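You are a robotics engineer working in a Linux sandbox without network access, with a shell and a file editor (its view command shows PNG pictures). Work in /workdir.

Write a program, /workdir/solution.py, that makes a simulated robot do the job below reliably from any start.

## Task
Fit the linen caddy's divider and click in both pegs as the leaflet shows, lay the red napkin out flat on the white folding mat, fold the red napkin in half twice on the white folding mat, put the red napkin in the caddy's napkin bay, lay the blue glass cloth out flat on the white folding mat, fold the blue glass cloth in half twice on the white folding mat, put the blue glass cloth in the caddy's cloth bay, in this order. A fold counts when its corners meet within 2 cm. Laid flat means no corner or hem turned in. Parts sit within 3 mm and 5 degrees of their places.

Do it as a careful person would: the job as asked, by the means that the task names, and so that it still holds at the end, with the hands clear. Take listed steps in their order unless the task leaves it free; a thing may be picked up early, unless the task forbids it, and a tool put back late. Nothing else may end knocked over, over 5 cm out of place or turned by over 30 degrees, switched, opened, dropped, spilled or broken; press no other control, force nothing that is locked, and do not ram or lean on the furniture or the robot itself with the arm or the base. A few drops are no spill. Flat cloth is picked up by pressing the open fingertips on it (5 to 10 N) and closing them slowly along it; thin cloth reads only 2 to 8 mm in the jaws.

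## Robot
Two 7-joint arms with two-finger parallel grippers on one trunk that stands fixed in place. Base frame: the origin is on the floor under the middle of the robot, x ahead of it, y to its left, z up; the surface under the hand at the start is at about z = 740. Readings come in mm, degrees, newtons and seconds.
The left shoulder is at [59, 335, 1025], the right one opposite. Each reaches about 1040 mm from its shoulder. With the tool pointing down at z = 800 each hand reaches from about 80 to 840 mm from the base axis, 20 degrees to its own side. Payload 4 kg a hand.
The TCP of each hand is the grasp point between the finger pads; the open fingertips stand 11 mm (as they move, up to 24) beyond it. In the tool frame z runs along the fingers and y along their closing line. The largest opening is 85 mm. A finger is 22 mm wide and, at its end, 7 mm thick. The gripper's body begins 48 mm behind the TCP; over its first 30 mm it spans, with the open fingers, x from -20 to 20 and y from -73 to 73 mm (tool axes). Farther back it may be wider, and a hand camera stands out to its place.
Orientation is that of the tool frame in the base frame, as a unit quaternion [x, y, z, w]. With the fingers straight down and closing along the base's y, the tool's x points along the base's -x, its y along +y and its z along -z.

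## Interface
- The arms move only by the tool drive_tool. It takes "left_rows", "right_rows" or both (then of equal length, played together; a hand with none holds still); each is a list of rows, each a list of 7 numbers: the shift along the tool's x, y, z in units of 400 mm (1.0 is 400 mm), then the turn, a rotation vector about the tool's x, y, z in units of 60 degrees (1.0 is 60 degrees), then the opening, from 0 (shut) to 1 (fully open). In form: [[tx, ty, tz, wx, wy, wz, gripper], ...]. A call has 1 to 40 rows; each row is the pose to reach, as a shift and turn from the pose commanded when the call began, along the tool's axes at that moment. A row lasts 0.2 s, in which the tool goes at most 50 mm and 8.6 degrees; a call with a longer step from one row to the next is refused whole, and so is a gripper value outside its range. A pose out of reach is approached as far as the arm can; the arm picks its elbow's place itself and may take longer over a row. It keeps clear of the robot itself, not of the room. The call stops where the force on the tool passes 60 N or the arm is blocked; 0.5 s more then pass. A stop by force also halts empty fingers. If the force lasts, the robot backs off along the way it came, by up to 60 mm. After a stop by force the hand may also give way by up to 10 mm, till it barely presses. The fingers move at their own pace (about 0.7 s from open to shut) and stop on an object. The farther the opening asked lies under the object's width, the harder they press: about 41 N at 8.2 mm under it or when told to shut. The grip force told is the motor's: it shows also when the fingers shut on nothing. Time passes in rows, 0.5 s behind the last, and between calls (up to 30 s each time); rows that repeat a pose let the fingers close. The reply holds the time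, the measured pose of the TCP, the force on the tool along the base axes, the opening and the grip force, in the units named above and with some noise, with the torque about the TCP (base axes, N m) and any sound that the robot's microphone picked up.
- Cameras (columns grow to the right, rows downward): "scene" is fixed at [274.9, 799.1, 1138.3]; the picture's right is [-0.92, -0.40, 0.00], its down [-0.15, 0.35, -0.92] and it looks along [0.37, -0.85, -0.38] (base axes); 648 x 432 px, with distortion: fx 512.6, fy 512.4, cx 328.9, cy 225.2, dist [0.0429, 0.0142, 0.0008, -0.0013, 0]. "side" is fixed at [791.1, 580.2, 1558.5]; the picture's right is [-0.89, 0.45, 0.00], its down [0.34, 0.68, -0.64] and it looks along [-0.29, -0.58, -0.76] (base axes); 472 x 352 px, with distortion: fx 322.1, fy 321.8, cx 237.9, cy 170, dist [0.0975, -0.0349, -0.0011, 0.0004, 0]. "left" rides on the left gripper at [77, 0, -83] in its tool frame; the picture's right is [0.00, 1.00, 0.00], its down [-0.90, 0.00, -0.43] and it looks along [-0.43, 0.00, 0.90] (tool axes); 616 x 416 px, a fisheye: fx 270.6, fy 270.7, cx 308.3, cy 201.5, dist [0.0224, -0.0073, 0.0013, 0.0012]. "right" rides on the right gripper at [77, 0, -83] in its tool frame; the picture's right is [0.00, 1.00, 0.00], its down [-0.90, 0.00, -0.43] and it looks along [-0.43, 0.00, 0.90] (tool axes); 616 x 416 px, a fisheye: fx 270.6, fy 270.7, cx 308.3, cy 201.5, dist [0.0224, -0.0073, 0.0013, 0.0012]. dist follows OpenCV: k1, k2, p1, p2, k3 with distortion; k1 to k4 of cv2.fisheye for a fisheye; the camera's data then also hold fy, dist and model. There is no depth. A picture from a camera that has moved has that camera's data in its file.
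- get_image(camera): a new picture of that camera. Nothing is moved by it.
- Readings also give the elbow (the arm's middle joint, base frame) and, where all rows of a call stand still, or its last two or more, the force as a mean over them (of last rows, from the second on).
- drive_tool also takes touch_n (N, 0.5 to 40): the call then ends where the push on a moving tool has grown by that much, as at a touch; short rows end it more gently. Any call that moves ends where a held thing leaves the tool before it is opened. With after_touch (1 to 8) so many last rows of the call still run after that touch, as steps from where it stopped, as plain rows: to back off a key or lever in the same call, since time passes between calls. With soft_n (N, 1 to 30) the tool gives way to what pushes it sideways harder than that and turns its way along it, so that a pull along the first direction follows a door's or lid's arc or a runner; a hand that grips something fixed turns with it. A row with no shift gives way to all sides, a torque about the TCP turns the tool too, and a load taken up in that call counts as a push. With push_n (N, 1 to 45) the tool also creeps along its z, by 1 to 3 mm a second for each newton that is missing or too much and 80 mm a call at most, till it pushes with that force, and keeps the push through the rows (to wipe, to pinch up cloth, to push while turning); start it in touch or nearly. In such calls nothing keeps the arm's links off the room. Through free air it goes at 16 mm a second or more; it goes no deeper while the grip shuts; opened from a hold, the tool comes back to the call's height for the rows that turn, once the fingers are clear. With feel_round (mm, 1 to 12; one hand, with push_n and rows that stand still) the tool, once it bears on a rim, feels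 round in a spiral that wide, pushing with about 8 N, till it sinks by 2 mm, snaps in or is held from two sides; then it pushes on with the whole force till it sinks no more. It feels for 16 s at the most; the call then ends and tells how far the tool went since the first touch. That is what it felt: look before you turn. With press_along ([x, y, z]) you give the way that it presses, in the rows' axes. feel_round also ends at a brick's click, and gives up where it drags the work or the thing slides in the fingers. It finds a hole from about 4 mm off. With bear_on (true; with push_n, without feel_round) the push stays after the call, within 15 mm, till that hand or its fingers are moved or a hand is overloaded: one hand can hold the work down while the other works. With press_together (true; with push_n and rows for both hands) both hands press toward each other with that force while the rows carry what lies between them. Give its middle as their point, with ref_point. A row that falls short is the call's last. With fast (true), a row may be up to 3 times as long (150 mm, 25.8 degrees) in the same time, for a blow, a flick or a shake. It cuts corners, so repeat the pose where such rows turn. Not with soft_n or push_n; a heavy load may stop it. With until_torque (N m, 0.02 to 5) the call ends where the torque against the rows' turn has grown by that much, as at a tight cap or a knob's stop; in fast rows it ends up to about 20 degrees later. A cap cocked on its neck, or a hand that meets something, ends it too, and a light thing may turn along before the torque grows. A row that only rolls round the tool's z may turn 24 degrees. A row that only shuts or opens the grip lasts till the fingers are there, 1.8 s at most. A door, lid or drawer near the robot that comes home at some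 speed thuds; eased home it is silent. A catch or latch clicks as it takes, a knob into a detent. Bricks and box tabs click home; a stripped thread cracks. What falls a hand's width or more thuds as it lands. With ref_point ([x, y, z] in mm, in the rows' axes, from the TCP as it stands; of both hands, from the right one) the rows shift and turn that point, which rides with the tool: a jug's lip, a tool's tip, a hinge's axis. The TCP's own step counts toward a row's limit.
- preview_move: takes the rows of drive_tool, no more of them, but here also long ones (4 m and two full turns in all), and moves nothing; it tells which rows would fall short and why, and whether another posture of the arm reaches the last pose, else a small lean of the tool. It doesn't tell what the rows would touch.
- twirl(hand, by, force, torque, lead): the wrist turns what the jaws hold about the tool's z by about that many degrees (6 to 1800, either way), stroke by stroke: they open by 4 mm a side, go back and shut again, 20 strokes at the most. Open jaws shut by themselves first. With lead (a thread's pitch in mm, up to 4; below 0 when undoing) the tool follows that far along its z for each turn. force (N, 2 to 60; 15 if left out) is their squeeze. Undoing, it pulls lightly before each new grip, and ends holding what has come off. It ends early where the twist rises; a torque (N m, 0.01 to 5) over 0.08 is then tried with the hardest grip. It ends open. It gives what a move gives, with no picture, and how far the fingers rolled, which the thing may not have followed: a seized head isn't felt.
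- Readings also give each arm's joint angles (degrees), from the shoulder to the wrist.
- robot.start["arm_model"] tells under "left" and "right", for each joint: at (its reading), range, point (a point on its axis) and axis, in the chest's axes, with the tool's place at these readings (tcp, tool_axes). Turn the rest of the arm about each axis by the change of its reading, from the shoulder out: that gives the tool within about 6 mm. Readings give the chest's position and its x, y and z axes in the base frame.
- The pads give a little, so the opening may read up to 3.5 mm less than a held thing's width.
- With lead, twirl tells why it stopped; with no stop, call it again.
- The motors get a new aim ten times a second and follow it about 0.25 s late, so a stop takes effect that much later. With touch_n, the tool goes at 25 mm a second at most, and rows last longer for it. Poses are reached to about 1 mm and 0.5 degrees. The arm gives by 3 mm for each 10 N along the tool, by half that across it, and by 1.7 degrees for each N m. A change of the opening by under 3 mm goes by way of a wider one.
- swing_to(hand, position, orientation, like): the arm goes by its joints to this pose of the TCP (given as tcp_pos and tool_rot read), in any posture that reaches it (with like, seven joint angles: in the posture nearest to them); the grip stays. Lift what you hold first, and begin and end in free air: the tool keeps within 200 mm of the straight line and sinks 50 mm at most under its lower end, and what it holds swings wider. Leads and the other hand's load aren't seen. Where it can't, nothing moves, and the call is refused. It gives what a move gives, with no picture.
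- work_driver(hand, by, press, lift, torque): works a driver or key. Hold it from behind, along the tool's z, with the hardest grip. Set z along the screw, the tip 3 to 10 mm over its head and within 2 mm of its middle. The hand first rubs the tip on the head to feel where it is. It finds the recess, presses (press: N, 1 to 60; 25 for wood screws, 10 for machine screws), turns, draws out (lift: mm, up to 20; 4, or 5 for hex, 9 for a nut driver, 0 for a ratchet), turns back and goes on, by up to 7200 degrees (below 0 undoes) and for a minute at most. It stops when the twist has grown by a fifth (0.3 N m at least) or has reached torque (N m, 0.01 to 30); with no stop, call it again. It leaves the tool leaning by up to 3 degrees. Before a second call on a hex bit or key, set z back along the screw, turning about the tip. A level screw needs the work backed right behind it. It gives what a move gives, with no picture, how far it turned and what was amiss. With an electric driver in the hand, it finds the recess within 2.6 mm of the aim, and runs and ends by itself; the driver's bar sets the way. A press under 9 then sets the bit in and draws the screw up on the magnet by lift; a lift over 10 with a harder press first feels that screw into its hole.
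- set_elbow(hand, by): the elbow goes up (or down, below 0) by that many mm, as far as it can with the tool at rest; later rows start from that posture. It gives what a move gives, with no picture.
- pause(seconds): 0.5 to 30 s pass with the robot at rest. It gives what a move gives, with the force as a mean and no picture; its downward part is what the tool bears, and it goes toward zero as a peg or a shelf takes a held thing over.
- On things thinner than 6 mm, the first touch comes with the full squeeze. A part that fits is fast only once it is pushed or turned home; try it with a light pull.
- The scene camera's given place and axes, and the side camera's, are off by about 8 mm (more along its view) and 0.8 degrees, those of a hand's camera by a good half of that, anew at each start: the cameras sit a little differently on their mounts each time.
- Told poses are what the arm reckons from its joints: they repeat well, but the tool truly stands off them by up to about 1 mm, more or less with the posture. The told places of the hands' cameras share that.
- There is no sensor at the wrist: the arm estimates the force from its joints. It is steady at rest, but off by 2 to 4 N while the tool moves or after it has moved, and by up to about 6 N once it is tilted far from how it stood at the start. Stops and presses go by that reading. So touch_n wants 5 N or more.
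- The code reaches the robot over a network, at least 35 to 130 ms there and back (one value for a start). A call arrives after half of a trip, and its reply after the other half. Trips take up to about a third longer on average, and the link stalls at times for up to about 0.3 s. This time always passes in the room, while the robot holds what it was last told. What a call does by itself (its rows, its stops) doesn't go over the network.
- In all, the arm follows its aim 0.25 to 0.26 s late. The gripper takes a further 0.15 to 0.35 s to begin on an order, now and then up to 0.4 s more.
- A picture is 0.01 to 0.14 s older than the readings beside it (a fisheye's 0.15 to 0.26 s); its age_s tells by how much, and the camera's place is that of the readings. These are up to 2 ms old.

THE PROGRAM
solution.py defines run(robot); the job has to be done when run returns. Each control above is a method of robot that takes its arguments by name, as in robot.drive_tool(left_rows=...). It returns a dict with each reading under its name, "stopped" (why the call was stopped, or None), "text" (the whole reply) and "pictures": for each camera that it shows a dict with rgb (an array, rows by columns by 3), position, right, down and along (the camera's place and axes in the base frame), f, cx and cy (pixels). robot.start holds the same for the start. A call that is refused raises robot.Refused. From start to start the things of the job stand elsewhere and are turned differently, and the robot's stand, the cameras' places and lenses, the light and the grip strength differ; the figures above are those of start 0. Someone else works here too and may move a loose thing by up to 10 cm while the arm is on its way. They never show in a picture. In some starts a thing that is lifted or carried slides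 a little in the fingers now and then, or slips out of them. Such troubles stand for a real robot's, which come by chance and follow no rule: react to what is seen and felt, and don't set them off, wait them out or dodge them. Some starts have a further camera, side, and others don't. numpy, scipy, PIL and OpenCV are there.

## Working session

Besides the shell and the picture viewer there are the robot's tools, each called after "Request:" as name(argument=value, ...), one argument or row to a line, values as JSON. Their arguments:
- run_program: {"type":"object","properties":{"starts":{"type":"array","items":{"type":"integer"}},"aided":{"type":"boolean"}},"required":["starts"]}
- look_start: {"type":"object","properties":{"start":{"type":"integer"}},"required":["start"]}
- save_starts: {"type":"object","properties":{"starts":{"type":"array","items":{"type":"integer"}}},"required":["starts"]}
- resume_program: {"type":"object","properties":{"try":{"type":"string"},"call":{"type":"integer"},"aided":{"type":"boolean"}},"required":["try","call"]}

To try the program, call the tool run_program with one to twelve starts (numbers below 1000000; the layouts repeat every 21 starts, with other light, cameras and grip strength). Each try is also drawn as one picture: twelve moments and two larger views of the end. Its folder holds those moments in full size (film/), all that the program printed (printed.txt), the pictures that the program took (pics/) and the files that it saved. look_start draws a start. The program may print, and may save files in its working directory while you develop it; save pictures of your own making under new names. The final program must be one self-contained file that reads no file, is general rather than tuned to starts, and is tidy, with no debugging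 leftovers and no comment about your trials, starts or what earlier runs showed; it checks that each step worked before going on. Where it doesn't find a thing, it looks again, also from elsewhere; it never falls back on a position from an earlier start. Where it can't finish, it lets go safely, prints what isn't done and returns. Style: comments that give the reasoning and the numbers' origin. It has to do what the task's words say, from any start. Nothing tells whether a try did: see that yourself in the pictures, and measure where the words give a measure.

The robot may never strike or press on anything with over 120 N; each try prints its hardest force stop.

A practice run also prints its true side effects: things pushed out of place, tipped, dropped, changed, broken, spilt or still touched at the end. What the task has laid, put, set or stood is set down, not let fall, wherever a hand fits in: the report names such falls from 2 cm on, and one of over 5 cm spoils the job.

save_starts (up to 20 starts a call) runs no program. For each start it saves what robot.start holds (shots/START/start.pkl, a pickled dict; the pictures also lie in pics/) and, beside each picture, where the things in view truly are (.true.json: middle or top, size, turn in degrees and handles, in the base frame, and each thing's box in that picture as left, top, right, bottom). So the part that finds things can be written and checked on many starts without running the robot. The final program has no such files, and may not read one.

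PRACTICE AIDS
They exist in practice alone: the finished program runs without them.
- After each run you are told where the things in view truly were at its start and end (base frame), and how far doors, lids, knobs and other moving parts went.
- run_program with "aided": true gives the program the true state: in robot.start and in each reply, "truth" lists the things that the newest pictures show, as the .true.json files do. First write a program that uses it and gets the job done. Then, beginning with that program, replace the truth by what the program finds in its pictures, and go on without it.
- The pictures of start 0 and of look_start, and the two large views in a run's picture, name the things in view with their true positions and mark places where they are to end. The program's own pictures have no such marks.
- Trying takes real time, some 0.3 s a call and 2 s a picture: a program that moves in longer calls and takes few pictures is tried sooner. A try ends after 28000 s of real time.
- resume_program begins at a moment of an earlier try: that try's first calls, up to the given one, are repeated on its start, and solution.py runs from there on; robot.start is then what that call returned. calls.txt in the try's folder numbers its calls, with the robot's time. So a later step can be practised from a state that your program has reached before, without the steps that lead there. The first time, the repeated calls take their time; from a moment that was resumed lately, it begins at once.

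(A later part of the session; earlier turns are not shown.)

Request:
run_program(
  starts=[2271,2293,2323,2350,2372,2381,2394,2417,2446,2468,2483,2516],
  aided=true,
)

```text
start 2271: the program ran to its end; ended at 366 s after 196 calls; force stops 0; side effects: none; picture: runs/072_start2271/film.png
truly, at the start (base frame, mm): caddy divider middle [685.0, -76.0, 779.0], turned -94.0 degrees; red marker peg middle [747.0, -62.0, 754.0], turned 161.0 degrees; blue marker peg middle [669.0, 115.0, 754.0], turned 66.0 degrees; red napkin middle [398.0, -328.0, 759.0], its own corners [[420.0, -340.0, 741.0], [323.0, -248.0, 741.0], [317.0, -292.0, 741.0], [392.0, -376.0, 741.0]], 25% lying open; white folding mat top [448.0, -35.0, 742.0], turned 90.0 degrees; caddy's napkin bay top [389.0, 253.0, 744.0], turned 90.0 degrees; blue glass cloth middle [541.0, -462.0, 762.0], its own corners [[471.0, -461.0, 743.0], [511.0, -524.0, 741.0], [593.0, -514.0, 741.0], [527.0, -440.0, 741.0]], 23% lying open; caddy's cloth bay top [585.0, 253.0, 744.0], turned 90.0 degrees; linen caddy middle [487.0, 266.0, 760.0], turned 0.0 degrees
truly, at the end (base frame, mm): caddy divider middle [685.0, -76.0, 779.0], turned -94.0 degrees; red marker peg middle [747.0, -62.0, 754.0], turned 161.0 degrees; blue marker peg middle [669.0, 115.0, 754.0], turned 66.0 degrees; red napkin middle [510.0, -29.0, 753.0], its own corners [[636.0, -66.0, 757.0], [501.0, -75.0, 754.0], [356.0, -26.0, 754.0], [495.0, 35.0, 749.0]], 36% lying open; white folding mat top [448.0, -35.0, 742.0], turned 90.0 degrees; caddy's napkin bay top [389.0, 253.0, 744.0], turned 90.0 degrees; blue glass cloth middle [541.0, -462.0, 762.0], its own corners [[471.0, -461.0, 743.0], [511.0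, -524.0, 741.0], [593.0, -514.0, 741.0], [527.0, -440.0, 741.0]], 23% lying open; caddy's cloth bay top [585.0, 253.0, 744.0], turned 90.0 degrees; test strip case middle [514.0, 545.0, 748.0], turned 5.0 degrees; descaler carton middle [389.0, 540.0, 749.0], turned -4.0 degrees; brown mailer right inner wall middle [412.0, 652.0, 741.0], turned to 0.0 degrees (shut 90.0, open 0.0); brown mailer right wall top middle [412.0, 689.0, 741.0], turned to 0.0 degrees (shut 90.0, open 0.0); brown mailer right outer wall middle [412.0, 727.0, 741.0], turned to -0.0 degrees (shut 90.0, open 0.0); brown mailer right back ear middle [499.0, 741.0, 741.0], turned to 0.0 degrees (shut 90.0, open 0.0); brown mailer right lid wing middle [587.0, 748.0, 741.0], turned to 0.0 degrees (shut 90.0, open 0.0); brown mailer right front ear middle [325.0, 741.0, 741.0], turned to -0.0 degrees (shut 90.0, open 0.0)
truly, parts that move: brown mailer right inner wall turns from 90 (shut) to 0 (open) degrees: 0 at the start, 0 to 0 on the way, 0 at the end; brown mailer right wall top turns from 90 (shut) to 0 (open) degrees: 0 at the start, 0 to 0 on the way, 0 at the end; brown mailer right outer wall turns from 90 (shut) to 0 (open) degrees: -0 at the start, -0 to -0 on the way, -0 at the end; brown mailer right back ear turns from 90 (shut) to 0 (open) degrees: 0 at the start, 0 to 0 on the way, 0 at the end; brown mailer right lid wing turns from 90 (shut) to 0 (open) degrees: 0 at the start, 0 to 0 on the way, 0 at the end; brown mailer right front ear turns from 90 (shut) to 0 (open) degrees: -0 at the start, -0 to -0 on the way, -0 at the end

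start 2293: the program ran to its end; ended at 370 s after 162 calls; force stops 0; side effects: none; picture: runs/072_start2293/film.png
truly, at the start (base frame, mm): caddy divider middle [725.0, -135.0, 779.0], turned -90.0 degrees; red marker peg middle [611.0, -268.0, 756.0], turned 0.0 degrees; blue marker peg middle [779.0, 4.0, 754.0], turned -92.0 degrees; red napkin middle [448.0, -428.0, 759.0], its own corners [[470.0, -440.0, 741.0], [372.0, -348.0, 741.0], [367.0, -392.0, 741.0], [442.0, -477.0, 741.0]], 25% lying open; white folding mat top [497.0, -135.0, 742.0], turned 90.0 degrees; caddy's napkin bay top [439.0, 153.0, 744.0], turned 90.0 degrees; blue glass cloth middle [591.0, -562.0, 762.0], its own corners [[521.0, -561.0, 743.0], [560.0, -624.0, 741.0], [642.0, -614.0, 741.0], [577.0, -540.0, 741.0]], 23% lying open; caddy's cloth bay top [635.0, 153.0, 744.0], turned 90.0 degrees; linen caddy middle [537.0, 165.0, 760.0], turned 0.0 degrees; parts holder middle [708.0, -135.0, 754.0], turned -90.0 degrees
truly, at the end (base frame, mm): caddy divider middle [725.0, -135.0, 779.0], turned -90.0 degrees; red marker peg middle [422.0, -805.0, 750.0], turned 2.0 degrees; blue marker peg middle [779.0, 4.0, 754.0], turned -92.0 degrees; red napkin middle [530.0, -257.0, 758.0], its own corners [[476.0, -232.0, 743.0], [649.0, -224.0, 745.0], [518.0, -161.0, 753.0], [472.0, -364.0, 744.0]], 29% lying open; white folding mat top [497.0, -135.0, 742.0], turned 90.0 degrees; caddy's napkin bay top [436.0, 142.0, 744.0], turned 90.0 degrees; blue glass cloth middle [564.0, -71.0, 755.0], its own corners [[532.0, -121.0, 763.0], [595.0, -55.0, 777.0], [540.0, -46.0, 743.0], [531.0, -86.0, 746.0]], 25% lying open; caddy's cloth bay top [632.0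, 141.0, 744.0], turned 90.0 degrees; brown mailer right inner wall middle [462.0, 552.0, 741.0], turned to 0.0 degrees (shut 90.0, open 0.0); brown mailer right wall top middle [462.0, 589.0, 741.0], turned to 0.0 degrees (shut 90.0, open 0.0); descaler carton middle [439.0, 440.0, 749.0], turned -4.0 degrees; brown mailer right outer wall middle [462.0, 627.0, 741.0], turned to -0.0 degrees (shut 90.0, open 0.0); test strip case middle [564.0, 445.0, 748.0], turned 5.0 degrees; brown mailer right back ear middle [549.0, 641.0, 741.0], turned to 0.0 degrees (shut 90.0, open 0.0); brown mailer right front ear middle [375.0, 641.0, 741.0], turned to -0.0 degrees (shut 90.0, open 0.0); brown mailer right lid wing middle [637.0, 647.0, 741.0], turned to 0.0 degrees (shut 90.0, open 0.0)
truly, parts that move: brown mailer right inner wall turns from 90 (shut) to 0 (open) degrees: 0 at the start, 0 to 0 on the way, 0 at the end; brown mailer right wall top turns from 90 (shut) to 0 (open) degrees: 0 at the start, 0 to 0 on the way, 0 at the end; brown mailer right outer wall turns from 90 (shut) to 0 (open) degrees: -0 at the start, -0 to -0 on the way, -0 at the end; brown mailer right back ear turns from 90 (shut) to 0 (open) degrees: 0 at the start, 0 to 0 on the way, 0 at the end; brown mailer right front ear turns from 90 (shut) to 0 (open) degrees: -0 at the start, -0 to -0 on the way, -0 at the end; brown mailer right lid wing turns from 90 (shut) to 0 (open) degrees: 0 at the start, 0 to 0 on the way, 0 at the end

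start 2323: the program ran to its end; ended at 381 s after 156 calls; force stops 0; side effects: none; picture: runs/072_start2323/film.png
truly, at the start (base frame, mm): caddy divider middle [687.0, -114.0, 779.0], turned -94.0 degrees; red marker peg middle [701.0, -278.0, 754.0], turned -161.0 degrees; blue marker peg middle [741.0, -220.0, 754.0], turned 173.0 degrees; red napkin middle [398.0, -428.0, 759.0], its own corners [[420.0, -440.0, 741.0], [323.0, -348.0, 741.0], [317.0, -392.0, 741.0], [392.0, -476.0, 741.0]], 25% lying open; white folding mat top [448.0, -135.0, 742.0], turned 90.0 degrees; caddy's napkin bay top [389.0, 153.0, 744.0], turned 90.0 degrees; blue glass cloth middle [541.0, -562.0, 762.0], its own corners [[471.0, -561.0, 743.0], [511.0, -624.0, 741.0], [593.0, -614.0, 741.0], [527.0, -540.0, 741.0]], 23% lying open; caddy's cloth bay top [585.0, 153.0, 744.0], turned 90.0 degrees; linen caddy middle [487.0, 166.0, 760.0], turned 0.0 degrees; parts holder middle [670.0, -112.0, 754.0], turned -94.0 degrees
truly, at the end (base frame, mm): caddy divider middle [687.0, -114.0, 779.0], turned -94.0 degrees; red marker peg middle [701.0, -278.0, 754.0], turned -161.0 degrees; blue marker peg middle [741.0, -220.0, 754.0], turned 173.0 degrees; red napkin middle [392.0, 166.0, 750.0], its own corners [[473.0, 82.0, 745.0], [449.0, 111.0, 751.0], [461.0, 101.0, 749.0], [460.0, 86.0, 746.0]], 27% lying open; white folding mat top [448.0, -135.0, 742.0], turned 90.0 degrees; caddy's napkin bay top [389.0, 153.0, 744.0], turned 90.0 degrees; blue glass cloth middle [541.0, -562.0, 762.0], its own corners [[471.0, -561.0, 743.0], [511.0, -624.0, 741.0], [593.0, -614.0, 741.0], [527.0, -540.0, 741.0]], 23% lying open; caddy's cloth bay top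 [585.0, 153.0, 744.0], turned 90.0 degrees; linen caddy middle [487.0, 166.0, 760.0], turned 0.0 degrees; descaler carton middle [389.0, 440.0, 749.0], turned -4.0 degrees; test strip case middle [514.0, 445.0, 748.0], turned 5.0 degrees
truly, parts that move: brown mailer right inner wall turns from 90 (shut) to 0 (open) degrees: 0 at the start, 0 to 0 on the way, 0 at the end; brown mailer right wall top turns from 90 (shut) to 0 (open) degrees: 0 at the start, 0 to 0 on the way, 0 at the end; brown mailer right outer wall turns from 90 (shut) to 0 (open) degrees: -0 at the start, -0 to -0 on the way, -0 at the end; brown mailer right back ear turns from 90 (shut) to 0 (open) degrees: 0 at the start, 0 to 0 on the way, 0 at the end; brown mailer right lid wing turns from 90 (shut) to 0 (open) degrees: 0 at the start, 0 to 0 on the way, 0 at the end; brown mailer right front ear turns from 90 (shut) to 0 (open) degrees: -0 at the start, -0 to -0 on the way, -0 at the end; brown mailer front wall turns from 90 (shut) to 0 (open) degrees: 0 at the start, 0 to 0 on the way, 0 at the end

start 2350: the program ran to its end; ended at 264 s after 103 calls; force stops 0; side effects: glass cloth is still touched; picture: runs/072_start2350/film.png
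truly, at the start (base frame, mm): caddy divider middle [675.0, -85.0, 779.0], turned -90.0 degrees; red marker peg middle [739.0, 128.0, 754.0], turned 74.0 degrees; blue marker peg middle [525.0, -118.0, 756.0], turned -27.0 degrees; red napkin middle [398.0, -378.0, 759.0], its own corners [[420.0, -390.0, 741.0], [323.0, -298.0, 741.0], [317.0, -342.0, 741.0], [392.0, -426.0, 741.0]], 25% lying open; white folding mat top [448.0, -85.0, 742.0], turned 90.0 degrees; caddy's napkin bay top [389.0, 203.0, 744.0], turned 90.0 degrees; blue glass cloth middle [541.0, -512.0, 762.0], its own corners [[471.0, -511.0, 743.0], [511.0, -574.0, 741.0], [593.0, -564.0, 741.0], [527.0, -490.0, 741.0]], 23% lying open; caddy's cloth bay top [585.0, 203.0, 744.0], turned 90.0 degrees; linen caddy middle [487.0, 216.0, 760.0], turned 0.0 degrees; parts holder middle [658.0, -85.0, 754.0], turned -90.0 degrees
truly, at the end (base frame, mm): caddy divider middle [675.0, -85.0, 779.0], turned -90.0 degrees; red marker peg middle [739.0, 128.0, 754.0], turned 74.0 degrees; blue marker peg middle [369.0, -706.0, 750.0], turned -1.0 degrees; red napkin middle [398.0, -378.0, 759.0], its own corners [[420.0, -390.0, 741.0], [322.0, -299.0, 741.0], [317.0, -342.0, 741.0], [392.0, -426.0, 741.0]], 26% lying open; white folding mat top [448.0, -85.0, 742.0], turned 90.0 degrees; caddy's napkin bay top [389.0, 203.0, 744.0], turned 90.0 degrees; blue glass cloth middle [524.0, -81.0, 750.0], its own corners [[507.0, -231.0, 756.0], [585.0, -245.0, 743.0], [589.0, 63.0, 747.0], [555.0, 53.0, 820.0]], 47% lying open; caddy's cloth bay top [585.0, 203.0, 744.0], turned 90.0 degrees; parts holder middle [658.0, -85.0, 754.0], turned -90.0 degrees; linen caddy middle [487.0, 216.0, 760.0],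 turned 0.0 degrees; leaflet middle [878.0, -129.0, 873.0], turned -82.0 degrees
truly, parts that move: brown mailer right inner wall turns from 90 (shut) to 0 (open) degrees: 0 at the start, 0 to 0 on the way, 0 at the end; brown mailer right wall top turns from 90 (shut) to 0 (open) degrees: 0 at the start, 0 to 0 on the way, 0 at the end; brown mailer right outer wall turns from 90 (shut) to 0 (open) degrees: -0 at the start, -0 to -0 on the way, -0 at the end; brown mailer right back ear turns from 90 (shut) to 0 (open) degrees: 0 at the start, 0 to 0 on the way, 0 at the end; brown mailer right lid wing turns from 90 (shut) to 0 (open) degrees: 0 at the start, 0 to 0 on the way, 0 at the end; brown mailer right front ear turns from 90 (shut) to 0 (open) degrees: -0 at the start, -0 to -0 on the way, -0 at the end

start 2372: the program ran to its end; ended at 355 s after 171 calls; force stops 0; side effects: none; picture: runs/072_start2372/film.png
truly, at the start (base frame, mm): caddy divider middle [718.0, -83.0, 779.0], turned -90.0 degrees; red marker peg middle [772.0, -58.0, 754.0], turned -129.0 degrees; blue marker peg middle [729.0, -262.0, 754.0], turned -54.0 degrees; red napkin middle [448.0, -428.0, 759.0], its own corners [[470.0, -440.0, 741.0], [373.0, -348.0, 741.0], [367.0, -392.0, 741.0], [442.0, -476.0, 741.0]], 25% lying open; white folding mat top [498.0, -135.0, 742.0], turned 90.0 degrees; caddy's napkin bay top [439.0, 153.0, 744.0], turned 90.0 degrees; blue glass cloth middle [591.0, -562.0, 762.0], its own corners [[521.0, -561.0, 743.0], [561.0, -624.0, 741.0], [643.0, -614.0, 741.0], [577.0, -540.0, 741.0]], 23% lying open; caddy's cloth bay top [635.0, 153.0, 744.0], turned 90.0 degrees; brown mailer right inner wall middle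 [462.0, 552.0, 741.0], turned to 0.0 degrees (shut 90.0, open 0.0); descaler carton middle [439.0, 440.0, 749.0], turned -4.0 degrees; test strip case middle [564.0, 445.0, 748.0], turned 5.0 degrees; brown mailer right wall top middle [462.0, 589.0, 741.0], turned to 0.0 degrees (shut 90.0, open 0.0); brown mailer right outer wall middle [462.0, 627.0, 741.0], turned to -0.0 degrees (shut 90.0, open 0.0); brown mailer right back ear middle [549.0, 641.0, 741.0], turned to 0.0 degrees (shut 90.0, open 0.0); brown mailer right front ear middle [375.0, 641.0, 741.0], turned to -0.0 degrees (shut 90.0, open 0.0); brown mailer right lid wing middle [637.0, 648.0, 741.0], turned to 0.0 degrees (shut 90.0, open 0.0)
truly, at the end (base frame, mm): caddy divider middle [718.0, -83.0, 779.0], turned -90.0 degrees; red marker peg middle [772.0, -58.0, 754.0], turned -129.0 degrees; blue marker peg middle [729.0, -262.0, 754.0], turned -54.0 degrees; red napkin middle [523.0, -143.0, 746.0], its own corners [[363.0, -254.0, 743.0], [628.0, -265.0, 748.0], [642.0, 11.0, 743.0], [431.0, -45.0, 759.0]], 77% lying open; white folding mat top [498.0, -135.0, 742.0], turned 90.0 degrees; caddy's napkin bay top [439.0, 153.0, 744.0], turned 90.0 degrees; blue glass cloth middle [591.0, -562.0, 762.0], its own corners [[521.0, -561.0, 743.0], [561.0, -624.0, 741.0], [643.0, -614.0, 741.0], [577.0, -540.0, 741.0]], 23% lying open; caddy's cloth bay top [635.0, 153.0, 744.0], turned 90.0 degrees; brown mailer right inner wall middle [462.0, 552.0, 741.0], turned to 0.0 degrees (shut 90.0, open 0.0); brown mailer right wall top middle [462.0, 589.0, 741.0], turned to 0.0 degrees (shut 90.0, open 0.0); descaler carton middle [439.0, 440.0, 749.0], turned -4.0 degrees; brown mailer right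 outer wall middle [462.0, 627.0, 741.0], turned to -0.0 degrees (shut 90.0, open 0.0); test strip case middle [564.0, 445.0, 748.0], turned 5.0 degrees; brown mailer right back ear middle [549.0, 641.0, 741.0], turned to 0.0 degrees (shut 90.0, open 0.0); brown mailer right front ear middle [375.0, 641.0, 741.0], turned to -0.0 degrees (shut 90.0, open 0.0); brown mailer right lid wing middle [637.0, 648.0, 741.0], turned to 0.0 degrees (shut 90.0, open 0.0)
truly, parts that move: brown mailer right inner wall turns from 90 (shut) to 0 (open) degrees: 0 at the start, 0 to 0 on the way, 0 at the end; brown mailer right wall top turns from 90 (shut) to 0 (open) degrees: 0 at the start, 0 to 0 on the way, 0 at the end; brown mailer right outer wall turns from 90 (shut) to 0 (open) degrees: -0 at the start, -0 to -0 on the way, -0 at the end; brown mailer right back ear turns from 90 (shut) to 0 (open) degrees: 0 at the start, 0 to 0 on the way, 0 at the end; brown mailer right front ear turns from 90 (shut) to 0 (open) degrees: -0 at the start, -0 to -0 on the way, -0 at the end; brown mailer right lid wing turns from 90 (shut) to 0 (open) degrees: 0 at the start, 0 to 0 on the way, 0 at the end

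start 2381: the program ran to its end; ended at 427 s after 177 calls; force stops 0; side effects: none; picture: runs/072_start2381/film.png
truly, at the start (base frame, mm): caddy divider middle [718.0, -97.0, 779.0], turned -89.0 degrees; red marker peg middle [721.0, -231.0, 754.0], turned 170.0 degrees; blue marker peg middle [798.0, -93.0, 754.0], turned -102.0 degrees; red napkin middle [448.0, -378.0, 759.0], its own corners [[470.0, -390.0, 741.0], [372.0, -298.0, 741.0], [367.0, -342.0, 741.0], [442.0, -427.0, 741.0]], 25% lying open; white folding mat top [497.0, -85.0, 742.0], turned 90.0 degrees; caddy's napkin bay top [439.0, 203.0, 744.0], turned 90.0 degrees; blue glass cloth middle [591.0, -512.0, 762.0], its own corners [[521.0, -511.0, 743.0], [560.0, -574.0, 741.0], [642.0, -564.0, 741.0], [577.0, -490.0, 741.0]], 23% lying open; caddy's cloth bay top [635.0, 203.0, 744.0], turned 90.0 degrees; linen caddy middle [537.0, 215.0, 760.0], turned 0.0 degrees; parts holder middle [701.0, -97.0, 754.0], turned -89.0 degrees
truly, at the end (base frame, mm): caddy divider middle [718.0, -97.0, 779.0], turned -89.0 degrees; red marker peg middle [721.0, -231.0, 754.0], turned 170.0 degrees; blue marker peg middle [798.0, -93.0, 754.0], turned -102.0 degrees; red napkin middle [448.0, -378.0, 759.0], its own corners [[470.0, -390.0, 741.0], [372.0, -298.0, 741.0], [367.0, -342.0, 741.0], [442.0, -427.0, 741.0]], 26% lying open; white folding mat top [497.0, -85.0, 742.0], turned 90.0 degrees; caddy's napkin bay top [439.0, 203.0, 744.0], turned 90.0 degrees; blue glass cloth middle [636.0, 222.0, 751.0], its own corners [[637.0, 276.0, 774.0], [569.0, 142.0, 748.0], [559.0, 150.0, 748.0], [564.0, 145.0, 746.0]], 26% lying open; caddy's cloth bay top [635.0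, 203.0, 744.0], turned 90.0 degrees; linen caddy middle [538.0, 215.0, 760.0], turned 0.0 degrees; test strip case middle [564.0, 495.0, 748.0], turned 5.0 degrees; descaler carton middle [439.0, 490.0, 749.0], turned -4.0 degrees
truly, parts that move: brown mailer right inner wall turns from 90 (shut) to 0 (open) degrees: 0 at the start, 0 to 0 on the way, 0 at the end; brown mailer right wall top turns from 90 (shut) to 0 (open) degrees: 0 at the start, 0 to 0 on the way, 0 at the end; brown mailer right outer wall turns from 90 (shut) to 0 (open) degrees: -0 at the start, -0 to -0 on the way, -0 at the end; brown mailer right back ear turns from 90 (shut) to 0 (open) degrees: 0 at the start, 0 to 0 on the way, 0 at the end; brown mailer right front ear turns from 90 (shut) to 0 (open) degrees: -0 at the start, -0 to -0 on the way, -0 at the end; brown mailer right lid wing turns from 90 (shut) to 0 (open) degrees: 0 at the start, 0 to 0 on the way, 0 at the end

start 2394: the program ran to its end; ended at 412 s after 189 calls; force stops 0; side effects: none; picture: runs/072_start2394/film.png
truly, at the start (base frame, mm): caddy divider middle [737.0, -29.0, 779.0], turned -86.0 degrees; red marker peg middle [802.0, -79.0, 754.0], turned -17.0 degrees; blue marker peg middle [627.0, -157.0, 756.0], turned 151.0 degrees; red napkin middle [448.0, -328.0, 759.0], its own corners [[470.0, -340.0, 741.0], [373.0, -248.0, 741.0], [367.0, -292.0, 741.0], [442.0, -376.0, 741.0]], 25% lying open; white folding mat top [498.0, -35.0, 742.0], turned 90.0 degrees; caddy's napkin bay top [439.0, 253.0, 744.0], turned 90.0 degrees; blue glass cloth middle [591.0, -462.0, 762.0], its own corners [[521.0, -461.0, 743.0], [561.0, -524.0, 741.0], [643.0, -514.0,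 741.0], [577.0, -440.0, 741.0]], 23% lying open; caddy's cloth bay top [635.0, 253.0, 744.0], turned 90.0 degrees; linen caddy middle [537.0, 266.0, 760.0], turned 0.0 degrees; parts holder middle [720.0, -30.0, 754.0], turned -86.0 degrees
truly, at the end (base frame, mm): caddy divider middle [737.0, -29.0, 779.0], turned -86.0 degrees; red marker peg middle [802.0, -79.0, 754.0], turned -17.0 degrees; blue marker peg middle [416.0, -734.0, 750.0], turned 179.0 degrees; red napkin middle [435.0, 269.0, 751.0], its own corners [[360.0, 191.0, 749.0], [366.0, 198.0, 755.0], [361.0, 212.0, 749.0], [375.0, 197.0, 745.0]], 24% lying open; white folding mat top [498.0, -35.0, 742.0], turned 90.0 degrees; caddy's napkin bay top [439.0, 253.0, 744.0], turned 90.0 degrees; blue glass cloth middle [591.0, -462.0, 762.0], its own corners [[521.0, -461.0, 743.0], [561.0, -524.0, 741.0], [643.0, -514.0, 741.0], [577.0, -440.0, 741.0]], 23% lying open; caddy's cloth bay top [635.0, 253.0, 744.0], turned 90.0 degrees; linen caddy middle [537.0, 266.0, 760.0], turned 0.0 degrees; descaler carton middle [439.0, 540.0, 749.0], turned -4.0 degrees; test strip case middle [564.0, 545.0, 748.0], turned 5.0 degrees
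truly, parts that move: brown mailer right inner wall turns from 90 (shut) to 0 (open) degrees: 0 at the start, 0 to 0 on the way, 0 at the end; brown mailer right wall top turns from 90 (shut) to 0 (open) degrees: 0 at the start, 0 to 0 on the way, 0 at the end; brown mailer right outer wall turns from 90 (shut) to 0 (open) degrees: -0 at the start, -0 to -0 on the way, -0 at the end; brown mailer right back ear turns from 90 (shut) to 0 (open) degrees: 0 at the start, 0 to 0 on the way, 0 at the end; brown mailer right front ear turns from 90 (shut) to 0 (open) degrees: -0 at the start, -0 to -0 on the way, -0 at the end

start 2417: the program ran to its end; ended at 363 s after 151 calls; force stops 0; side effects: none; picture: runs/072_start2417/film.png
truly, at the start (base frame, mm): caddy divider middle [738.0, -37.0, 779.0], turned -89.0 degrees; red marker peg middle [790.0, 111.0, 754.0], turned -141.0 degrees; blue marker peg middle [710.0, 89.0, 754.0], turned 102.0 degrees; red napkin middle [448.0, -328.0, 759.0], its own corners [[470.0, -340.0, 741.0], [373.0, -248.0, 741.0], [367.0, -292.0, 741.0], [442.0, -376.0, 741.0]], 25% lying open; white folding mat top [498.0, -35.0, 742.0], turned 90.0 degrees; caddy's napkin bay top [439.0, 253.0, 744.0], turned 90.0 degrees; blue glass cloth middle [591.0, -462.0, 762.0], its own corners [[521.0, -461.0, 743.0], [561.0, -524.0, 741.0], [643.0, -514.0, 741.0], [577.0, -440.0, 741.0]], 23% lying open; caddy's cloth bay top [635.0, 253.0, 744.0], turned 90.0 degrees; descaler carton middle [439.0, 540.0, 749.0], turned -4.0 degrees; brown mailer right inner wall middle [462.0, 652.0, 741.0], turned to 0.0 degrees (shut 90.0, open 0.0); brown mailer right wall top middle [462.0, 689.0, 741.0], turned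 to 0.0 degrees (shut 90.0, open 0.0); test strip case middle [564.0, 545.0, 748.0], turned 5.0 degrees; brown mailer right outer wall middle [462.0, 727.0, 741.0], turned to -0.0 degrees (shut 90.0, open 0.0); brown mailer right front ear middle [375.0, 741.0, 741.0], turned to -0.0 degrees (shut 90.0, open 0.0); brown mailer right back ear middle [549.0, 741.0, 741.0], turned to 0.0 degrees (shut 90.0, open 0.0); brown mailer right lid wing middle [637.0, 748.0, 741.0], turned to 0.0 degrees (shut 90.0, open 0.0)
truly, at the end (base frame, mm): caddy divider middle [738.0, -37.0, 779.0], turned -89.0 degrees; red marker peg middle [790.0, 111.0, 754.0], turned -141.0 degrees; blue marker peg middle [710.0, 89.0, 754.0], turned 102.0 degrees; red napkin middle [448.0, -328.0, 759.0], its own corners [[470.0, -340.0, 741.0], [373.0, -248.0, 741.0], [367.0, -292.0, 741.0], [442.0, -376.0, 741.0]], 25% lying open; white folding mat top [498.0, -35.0, 742.0], turned 90.0 degrees; caddy's napkin bay top [439.0, 253.0, 744.0], turned 90.0 degrees; blue glass cloth middle [642.0, 270.0, 752.0], its own corners [[580.0, 194.0, 745.0], [572.0, 207.0, 745.0], [569.0, 192.0, 745.0], [571.0, 216.0, 757.0]], 26% lying open; caddy's cloth bay top [635.0, 253.0, 744.0], turned 90.0 degrees; linen caddy middle [537.0, 266.0, 760.0], turned 0.0 degrees; test strip case middle [564.0, 545.0, 748.0], turned 5.0 degrees; descaler carton middle [439.0, 540.0, 749.0], turned -4.0 degrees
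truly, parts that move: brown mailer right inner wall turns from 90 (shut) to 0 (open) degrees: 0 at the start, 0 to 0 on the way, 0 at the end; brown mailer right wall top turns from 90 (shut) to 0 (open) degrees: 0 at the start, 0 to 0 on the way, 0 at the end; brown mailer right outer wall turns from 90 (shut) to 0 (open) degrees: -0 at the start, -0 to -0 on the way, -0 at the end; brown mailer right front ear turns from 90 (shut) to 0 (open) degrees: -0 at the start, -0 to -0 on the way, -0 at the end; brown mailer right back ear turns from 90 (shut) to 0 (open) degrees: 0 at the start, 0 to 0 on the way, 0 at the end; brown mailer right lid wing turns from 90 (shut) to 0 (open) degrees: 0 at the start, 0 to 0 on the way, 0 at the end

start 2446: the program ran to its end; ended at 402 s after 179 calls; force stops 0; side effects: none; picture: runs/072_start2446/film.png
truly, at the start (base frame, mm): caddy divider middle [820.0, -142.0, 779.0], turned -88.0 degrees; red marker peg middle [867.0, -1.0, 754.0], turned -16.0 degrees; blue marker peg middle [627.0, -163.0, 756.0], turned 10.0 degrees; red napkin middle [548.0, -378.0, 759.0], its own corners [[570.0, -390.0, 741.0], [473.0, -298.0, 741.0], [467.0, -342.0, 741.0], [542.0, -426.0, 741.0]], 25% lying open; white folding mat top [598.0, -85.0, 742.0], turned 90.0 degrees; caddy's napkin bay top [539.0, 203.0, 744.0], turned 90.0 degrees; blue glass cloth middle [691.0, -511.0, 762.0], its own corners [[621.0, -511.0, 743.0], [661.0, -574.0, 741.0], [743.0, -564.0, 741.0], [677.0, -490.0, 741.0]], 23% lying open; caddy's cloth bay top [735.0, 203.0, 744.0], turned 90.0 degrees; linen caddy middle [637.0, 216.0, 760.0], turned 0.0 degrees
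truly, at the end (base frame, mm): caddy divider middle [820.0, -142.0, 779.0], turned -88.0 degrees; red marker peg middle [867.0, -1.0, 754.0], turned -16.0 degrees; blue marker peg middle [519.0, -777.0, 754.0], turned 1.0 degrees; red napkin middle [543.0, 220.0, 750.0], its own corners [[460.0, 136.0, 747.0], [512.0, 279.0, 768.0], [474.0, 146.0, 745.0], [458.0, 164.0, 749.0]], 26% lying open; white folding mat top [598.0, -85.0, 742.0], turned 90.0 degrees; caddy's napkin bay top [539.0, 204.0, 744.0], turned 90.0 degrees; blue glass cloth middle [691.0, -511.0, 762.0], its own corners [[621.0, -511.0, 743.0], [661.0, -574.0, 741.0], [743.0, -564.0, 741.0], [677.0, -490.0, 741.0]], 23% lying open; caddy's cloth bay top [735.0, 203.0, 744.0], turned 90.0 degrees; linen caddy middle [637.0, 216.0, 760.0], turned 0.0 degrees; descaler carton middle [539.0, 490.0, 749.0], turned -4.0 degrees; test strip case middle [664.0, 495.0, 748.0], turned 5.0 degrees
truly, parts that move: brown mailer right inner wall turns from 90 (shut) to 0 (open) degrees: 0 at the start, 0 to 0 on the way, 0 at the end; brown mailer right wall top turns from 90 (shut) to 0 (open) degrees: 0 at the start, 0 to 0 on the way, 0 at the end; brown mailer right front ear turns from 90 (shut) to 0 (open) degrees: -0 at the start, -0 to -0 on the way, -0 at the end; brown mailer right outer wall turns from 90 (shut) to 0 (open) degrees: -0 at the start, -0 to -0 on the way, -0 at the end; brown mailer right back ear turns from 90 (shut) to 0 (open) degrees: 0 at the start, 0 to 0 on the way, 0 at the end; brown mailer front wall turns from 90 (shut) to 0 (open) degrees: 0 at the start, 0 to 0 on the way, 0 at the end

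start 2468: the program ran to its end; ended at 286 s after 109 calls; force stops 0; side effects: none; picture: runs/072_start2468/film.png
truly, at the start (base frame, mm): caddy divider middle [825.0, -35.0, 779.0], turned -90.0 degrees; red marker peg middle [662.0, -164.0, 756.0], turned -58.0 degrees; blue marker peg middle [897.0, 54.0, 754.0], turned -162.0 degrees; red napkin middle [548.0, -328.0, 759.0], its own corners [[570.0, -340.0, 741.0], [473.0, -248.0, 741.0], [467.0, -292.0, 741.0], [542.0, -376.0, 741.0]], 25% lying open; white folding mat top [598.0, -35.0, 742.0], turned 90.0 degrees; caddy's napkin bay top [539.0, 253.0, 744.0], turned 90.0 degrees; blue glass cloth middle [691.0, -461.0, 762.0], its own corners [[621.0, -461.0, 743.0], [661.0, -524.0, 741.0], [743.0, -514.0, 741.0], [677.0, -440.0, 741.0]], 23% lying open; caddy's cloth bay top [735.0, 253.0, 744.0], turned 90.0 degrees; linen caddy middle [637.0, 266.0, 760.0], turned 0.0 degrees
truly, at the end (base frame, mm): caddy divider middle [825.0, -35.0, 779.0], turned -90.0 degrees; red marker peg middle [504.0, -803.0, 750.0], turned -22.0 degrees; blue marker peg middle [897.0, 54.0, 754.0], turned -162.0 degrees; red napkin middle [549.0, -328.0, 759.0], its own corners [[570.0, -340.0, 741.0], [480.0, -242.0, 741.0], [467.0, -292.0, 741.0], [542.0, -376.0, 741.0]], 26% lying open; white folding mat top [598.0, -35.0, 742.0], turned 90.0 degrees; caddy's napkin bay top [539.0, 253.0, 744.0], turned 90.0 degrees; blue glass cloth middle [547.0, -36.0, 746.0], its own corners [[478.0, -193.0, 743.0], [483.0, -192.0, 755.0], [478.0, 115.0, 745.0], [484.0, 115.0, 744.0]], 51% lying open; caddy's cloth bay top [735.0, 253.0, 744.0], turned 90.0 degrees; linen caddy middle [637.0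, 266.0, 760.0], turned 0.0 degrees; descaler carton middle [539.0, 540.0, 749.0], turned -4.0 degrees; parts holder middle [808.0, -35.0, 754.0], turned -90.0 degrees; test strip case middle [664.0, 545.0, 748.0], turned 5.0 degrees
truly, parts that move: brown mailer right inner wall turns from 90 (shut) to 0 (open) degrees: 0 at the start, 0 to 0 on the way, 0 at the end; brown mailer right wall top turns from 90 (shut) to 0 (open) degrees: 0 at the start, 0 to 0 on the way, 0 at the end; brown mailer right front ear turns from 90 (shut) to 0 (open) degrees: -0 at the start, -0 to -0 on the way, -0 at the end; brown mailer right outer wall turns from 90 (shut) to 0 (open) degrees: -0 at the start, -0 to -0 on the way, -0 at the end; brown mailer right back ear turns from 90 (shut) to 0 (open) degrees: 0 at the start, 0 to 0 on the way, 0 at the end

start 2483: the program ran to its end; ended at 424 s after 180 calls; force stops 0; side effects: none; picture: runs/072_start2483/film.png
truly, at the start (base frame, mm): caddy divider middle [771.0, -146.0, 779.0], turned -90.0 degrees; red marker peg middle [860.0, -223.0, 754.0], turned 11.0 degrees; blue marker peg middle [665.0, -257.0, 756.0], turned -57.0 degrees; red napkin middle [498.0, -478.0, 759.0], its own corners [[520.0, -490.0, 741.0], [423.0, -398.0, 741.0], [417.0, -442.0, 741.0], [492.0, -526.0, 741.0]], 25% lying open; white folding mat top [548.0, -185.0, 742.0], turned 90.0 degrees; caddy's napkin bay top [489.0, 103.0, 744.0], turned 90.0 degrees; blue glass cloth middle [641.0, -612.0, 762.0], its own corners [[571.0, -611.0, 743.0], [611.0, -674.0, 741.0], [693.0, -664.0, 741.0], [627.0, -590.0, 741.0]], 23% lying open; caddy's cloth bay top [685.0, 103.0, 744.0], turned 90.0 degrees;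 linen caddy middle [587.0, 116.0, 760.0], turned 0.0 degrees
truly, at the end (base frame, mm): caddy divider middle [771.0, -146.0, 779.0], turned -90.0 degrees; red marker peg middle [860.0, -223.0, 754.0], turned 11.0 degrees; blue marker peg middle [463.0, -801.0, 750.0], turned -17.0 degrees; red napkin middle [476.0, -169.0, 744.0], its own corners [[405.0, -320.0, 743.0], [406.0, -33.0, 743.0], [413.0, -21.0, 743.0], [411.0, -320.0, 744.0]], 50% lying open; white folding mat top [548.0, -185.0, 742.0], turned 90.0 degrees; caddy's napkin bay top [489.0, 103.0, 744.0], turned 90.0 degrees; blue glass cloth middle [641.0, -612.0, 762.0], its own corners [[571.0, -611.0, 743.0], [611.0, -674.0, 741.0], [693.0, -664.0, 741.0], [627.0, -590.0, 741.0]], 23% lying open; caddy's cloth bay top [685.0, 103.0, 744.0], turned 90.0 degrees; linen caddy middle [587.0, 116.0, 760.0], turned 0.0 degrees; descaler carton middle [489.0, 390.0, 749.0], turned -4.0 degrees; parts holder middle [754.0, -146.0, 754.0], turned -90.0 degrees; test strip case middle [614.0, 395.0, 748.0], turned 5.0 degrees
truly, parts that move: brown mailer right inner wall turns from 90 (shut) to 0 (open) degrees: 0 at the start, 0 to 0 on the way, 0 at the end; brown mailer right wall top turns from 90 (shut) to 0 (open) degrees: 0 at the start, 0 to 0 on the way, 0 at the end; brown mailer right outer wall turns from 90 (shut) to 0 (open) degrees: -0 at the start, -0 to -0 on the way, -0 at the end; brown mailer right front ear turns from 90 (shut) to 0 (open) degrees: -0 at the start, -0 to -0 on the way, -0 at the end; brown mailer right back ear turns from 90 (shut) to 0 (open) degrees: 0 at the start, 0 to 0 on the way, 0 at the end; brown mailer front wall turns from 90 (shut) to 0 (open) degrees: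 0 at the start, 0 to 0 on the way, 0 at the end

start 2516: the program ran to its end; ended at 366 s after 142 calls; force stops 0; side effects: none; picture: runs/072_start2516/film.png
truly, at the start (base frame, mm): caddy divider middle [777.0, -136.0, 779.0], turned -93.0 degrees; red marker peg middle [601.0, -160.0, 756.0], turned 90.0 degrees; blue marker peg middle [607.0, -221.0, 756.0], turned -49.0 degrees; red napkin middle [498.0, -428.0, 759.0], its own corners [[520.0, -440.0, 741.0], [423.0, -348.0, 741.0], [417.0, -392.0, 741.0], [492.0, -476.0, 741.0]], 25% lying open; white folding mat top [548.0, -135.0, 742.0], turned 90.0 degrees; caddy's napkin bay top [489.0, 153.0, 744.0], turned 90.0 degrees; blue glass cloth middle [641.0, -562.0, 762.0], its own corners [[571.0, -561.0, 743.0], [611.0, -624.0, 741.0], [693.0, -614.0, 741.0], [627.0, -540.0, 741.0]], 23% lying open; caddy's cloth bay top [685.0, 153.0, 744.0], turned 90.0 degrees; linen caddy middle [587.0, 166.0, 760.0], turned 0.0 degrees; parts holder middle [760.0, -135.0, 754.0], turned -93.0 degrees
truly, at the end (base frame, mm): caddy divider middle [777.0, -136.0, 779.0], turned -93.0 degrees; red marker peg middle [465.0, -663.0, 754.0], turned -88.0 degrees; blue marker peg middle [465.0, -706.0, 750.0], turned -5.0 degrees; red napkin middle [499.0, -428.0, 759.0], its own corners [[520.0, -440.0, 741.0], [422.0, -348.0, 741.0], [417.0, -392.0, 741.0], [492.0, -476.0, 741.0]], 26% lying open; white folding mat top [548.0, -135.0, 742.0], turned 90.0 degrees; caddy's napkin bay top [489.0, 153.0, 744.0], turned 90.0 degrees; blue glass cloth middle [549.0, -162.0, 744.0], its own corners [[390.0, -20.0, 743.0], [401.0, -291.0, 744.0], [693.0, -292.0, 755.0], [696.0,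 -27.0, 755.0]], 99% lying open; caddy's cloth bay top [685.0, 153.0, 744.0], turned 90.0 degrees; parts holder middle [760.0, -135.0, 754.0], turned -93.0 degrees
truly, parts that move: brown mailer right inner wall turns from 90 (shut) to 0 (open) degrees: 0 at the start, 0 to 0 on the way, 0 at the end; brown mailer right wall top turns from 90 (shut) to 0 (open) degrees: 0 at the start, 0 to 0 on the way, 0 at the end; brown mailer right outer wall turns from 90 (shut) to 0 (open) degrees: -0 at the start, -0 to -0 on the way, -0 at the end; brown mailer right front ear turns from 90 (shut) to 0 (open) degrees: -0 at the start, -0 to -0 on the way, -0 at the end; brown mailer right back ear turns from 90 (shut) to 0 (open) degrees: 0 at the start, 0 to 0 on the way, 0 at the end
```

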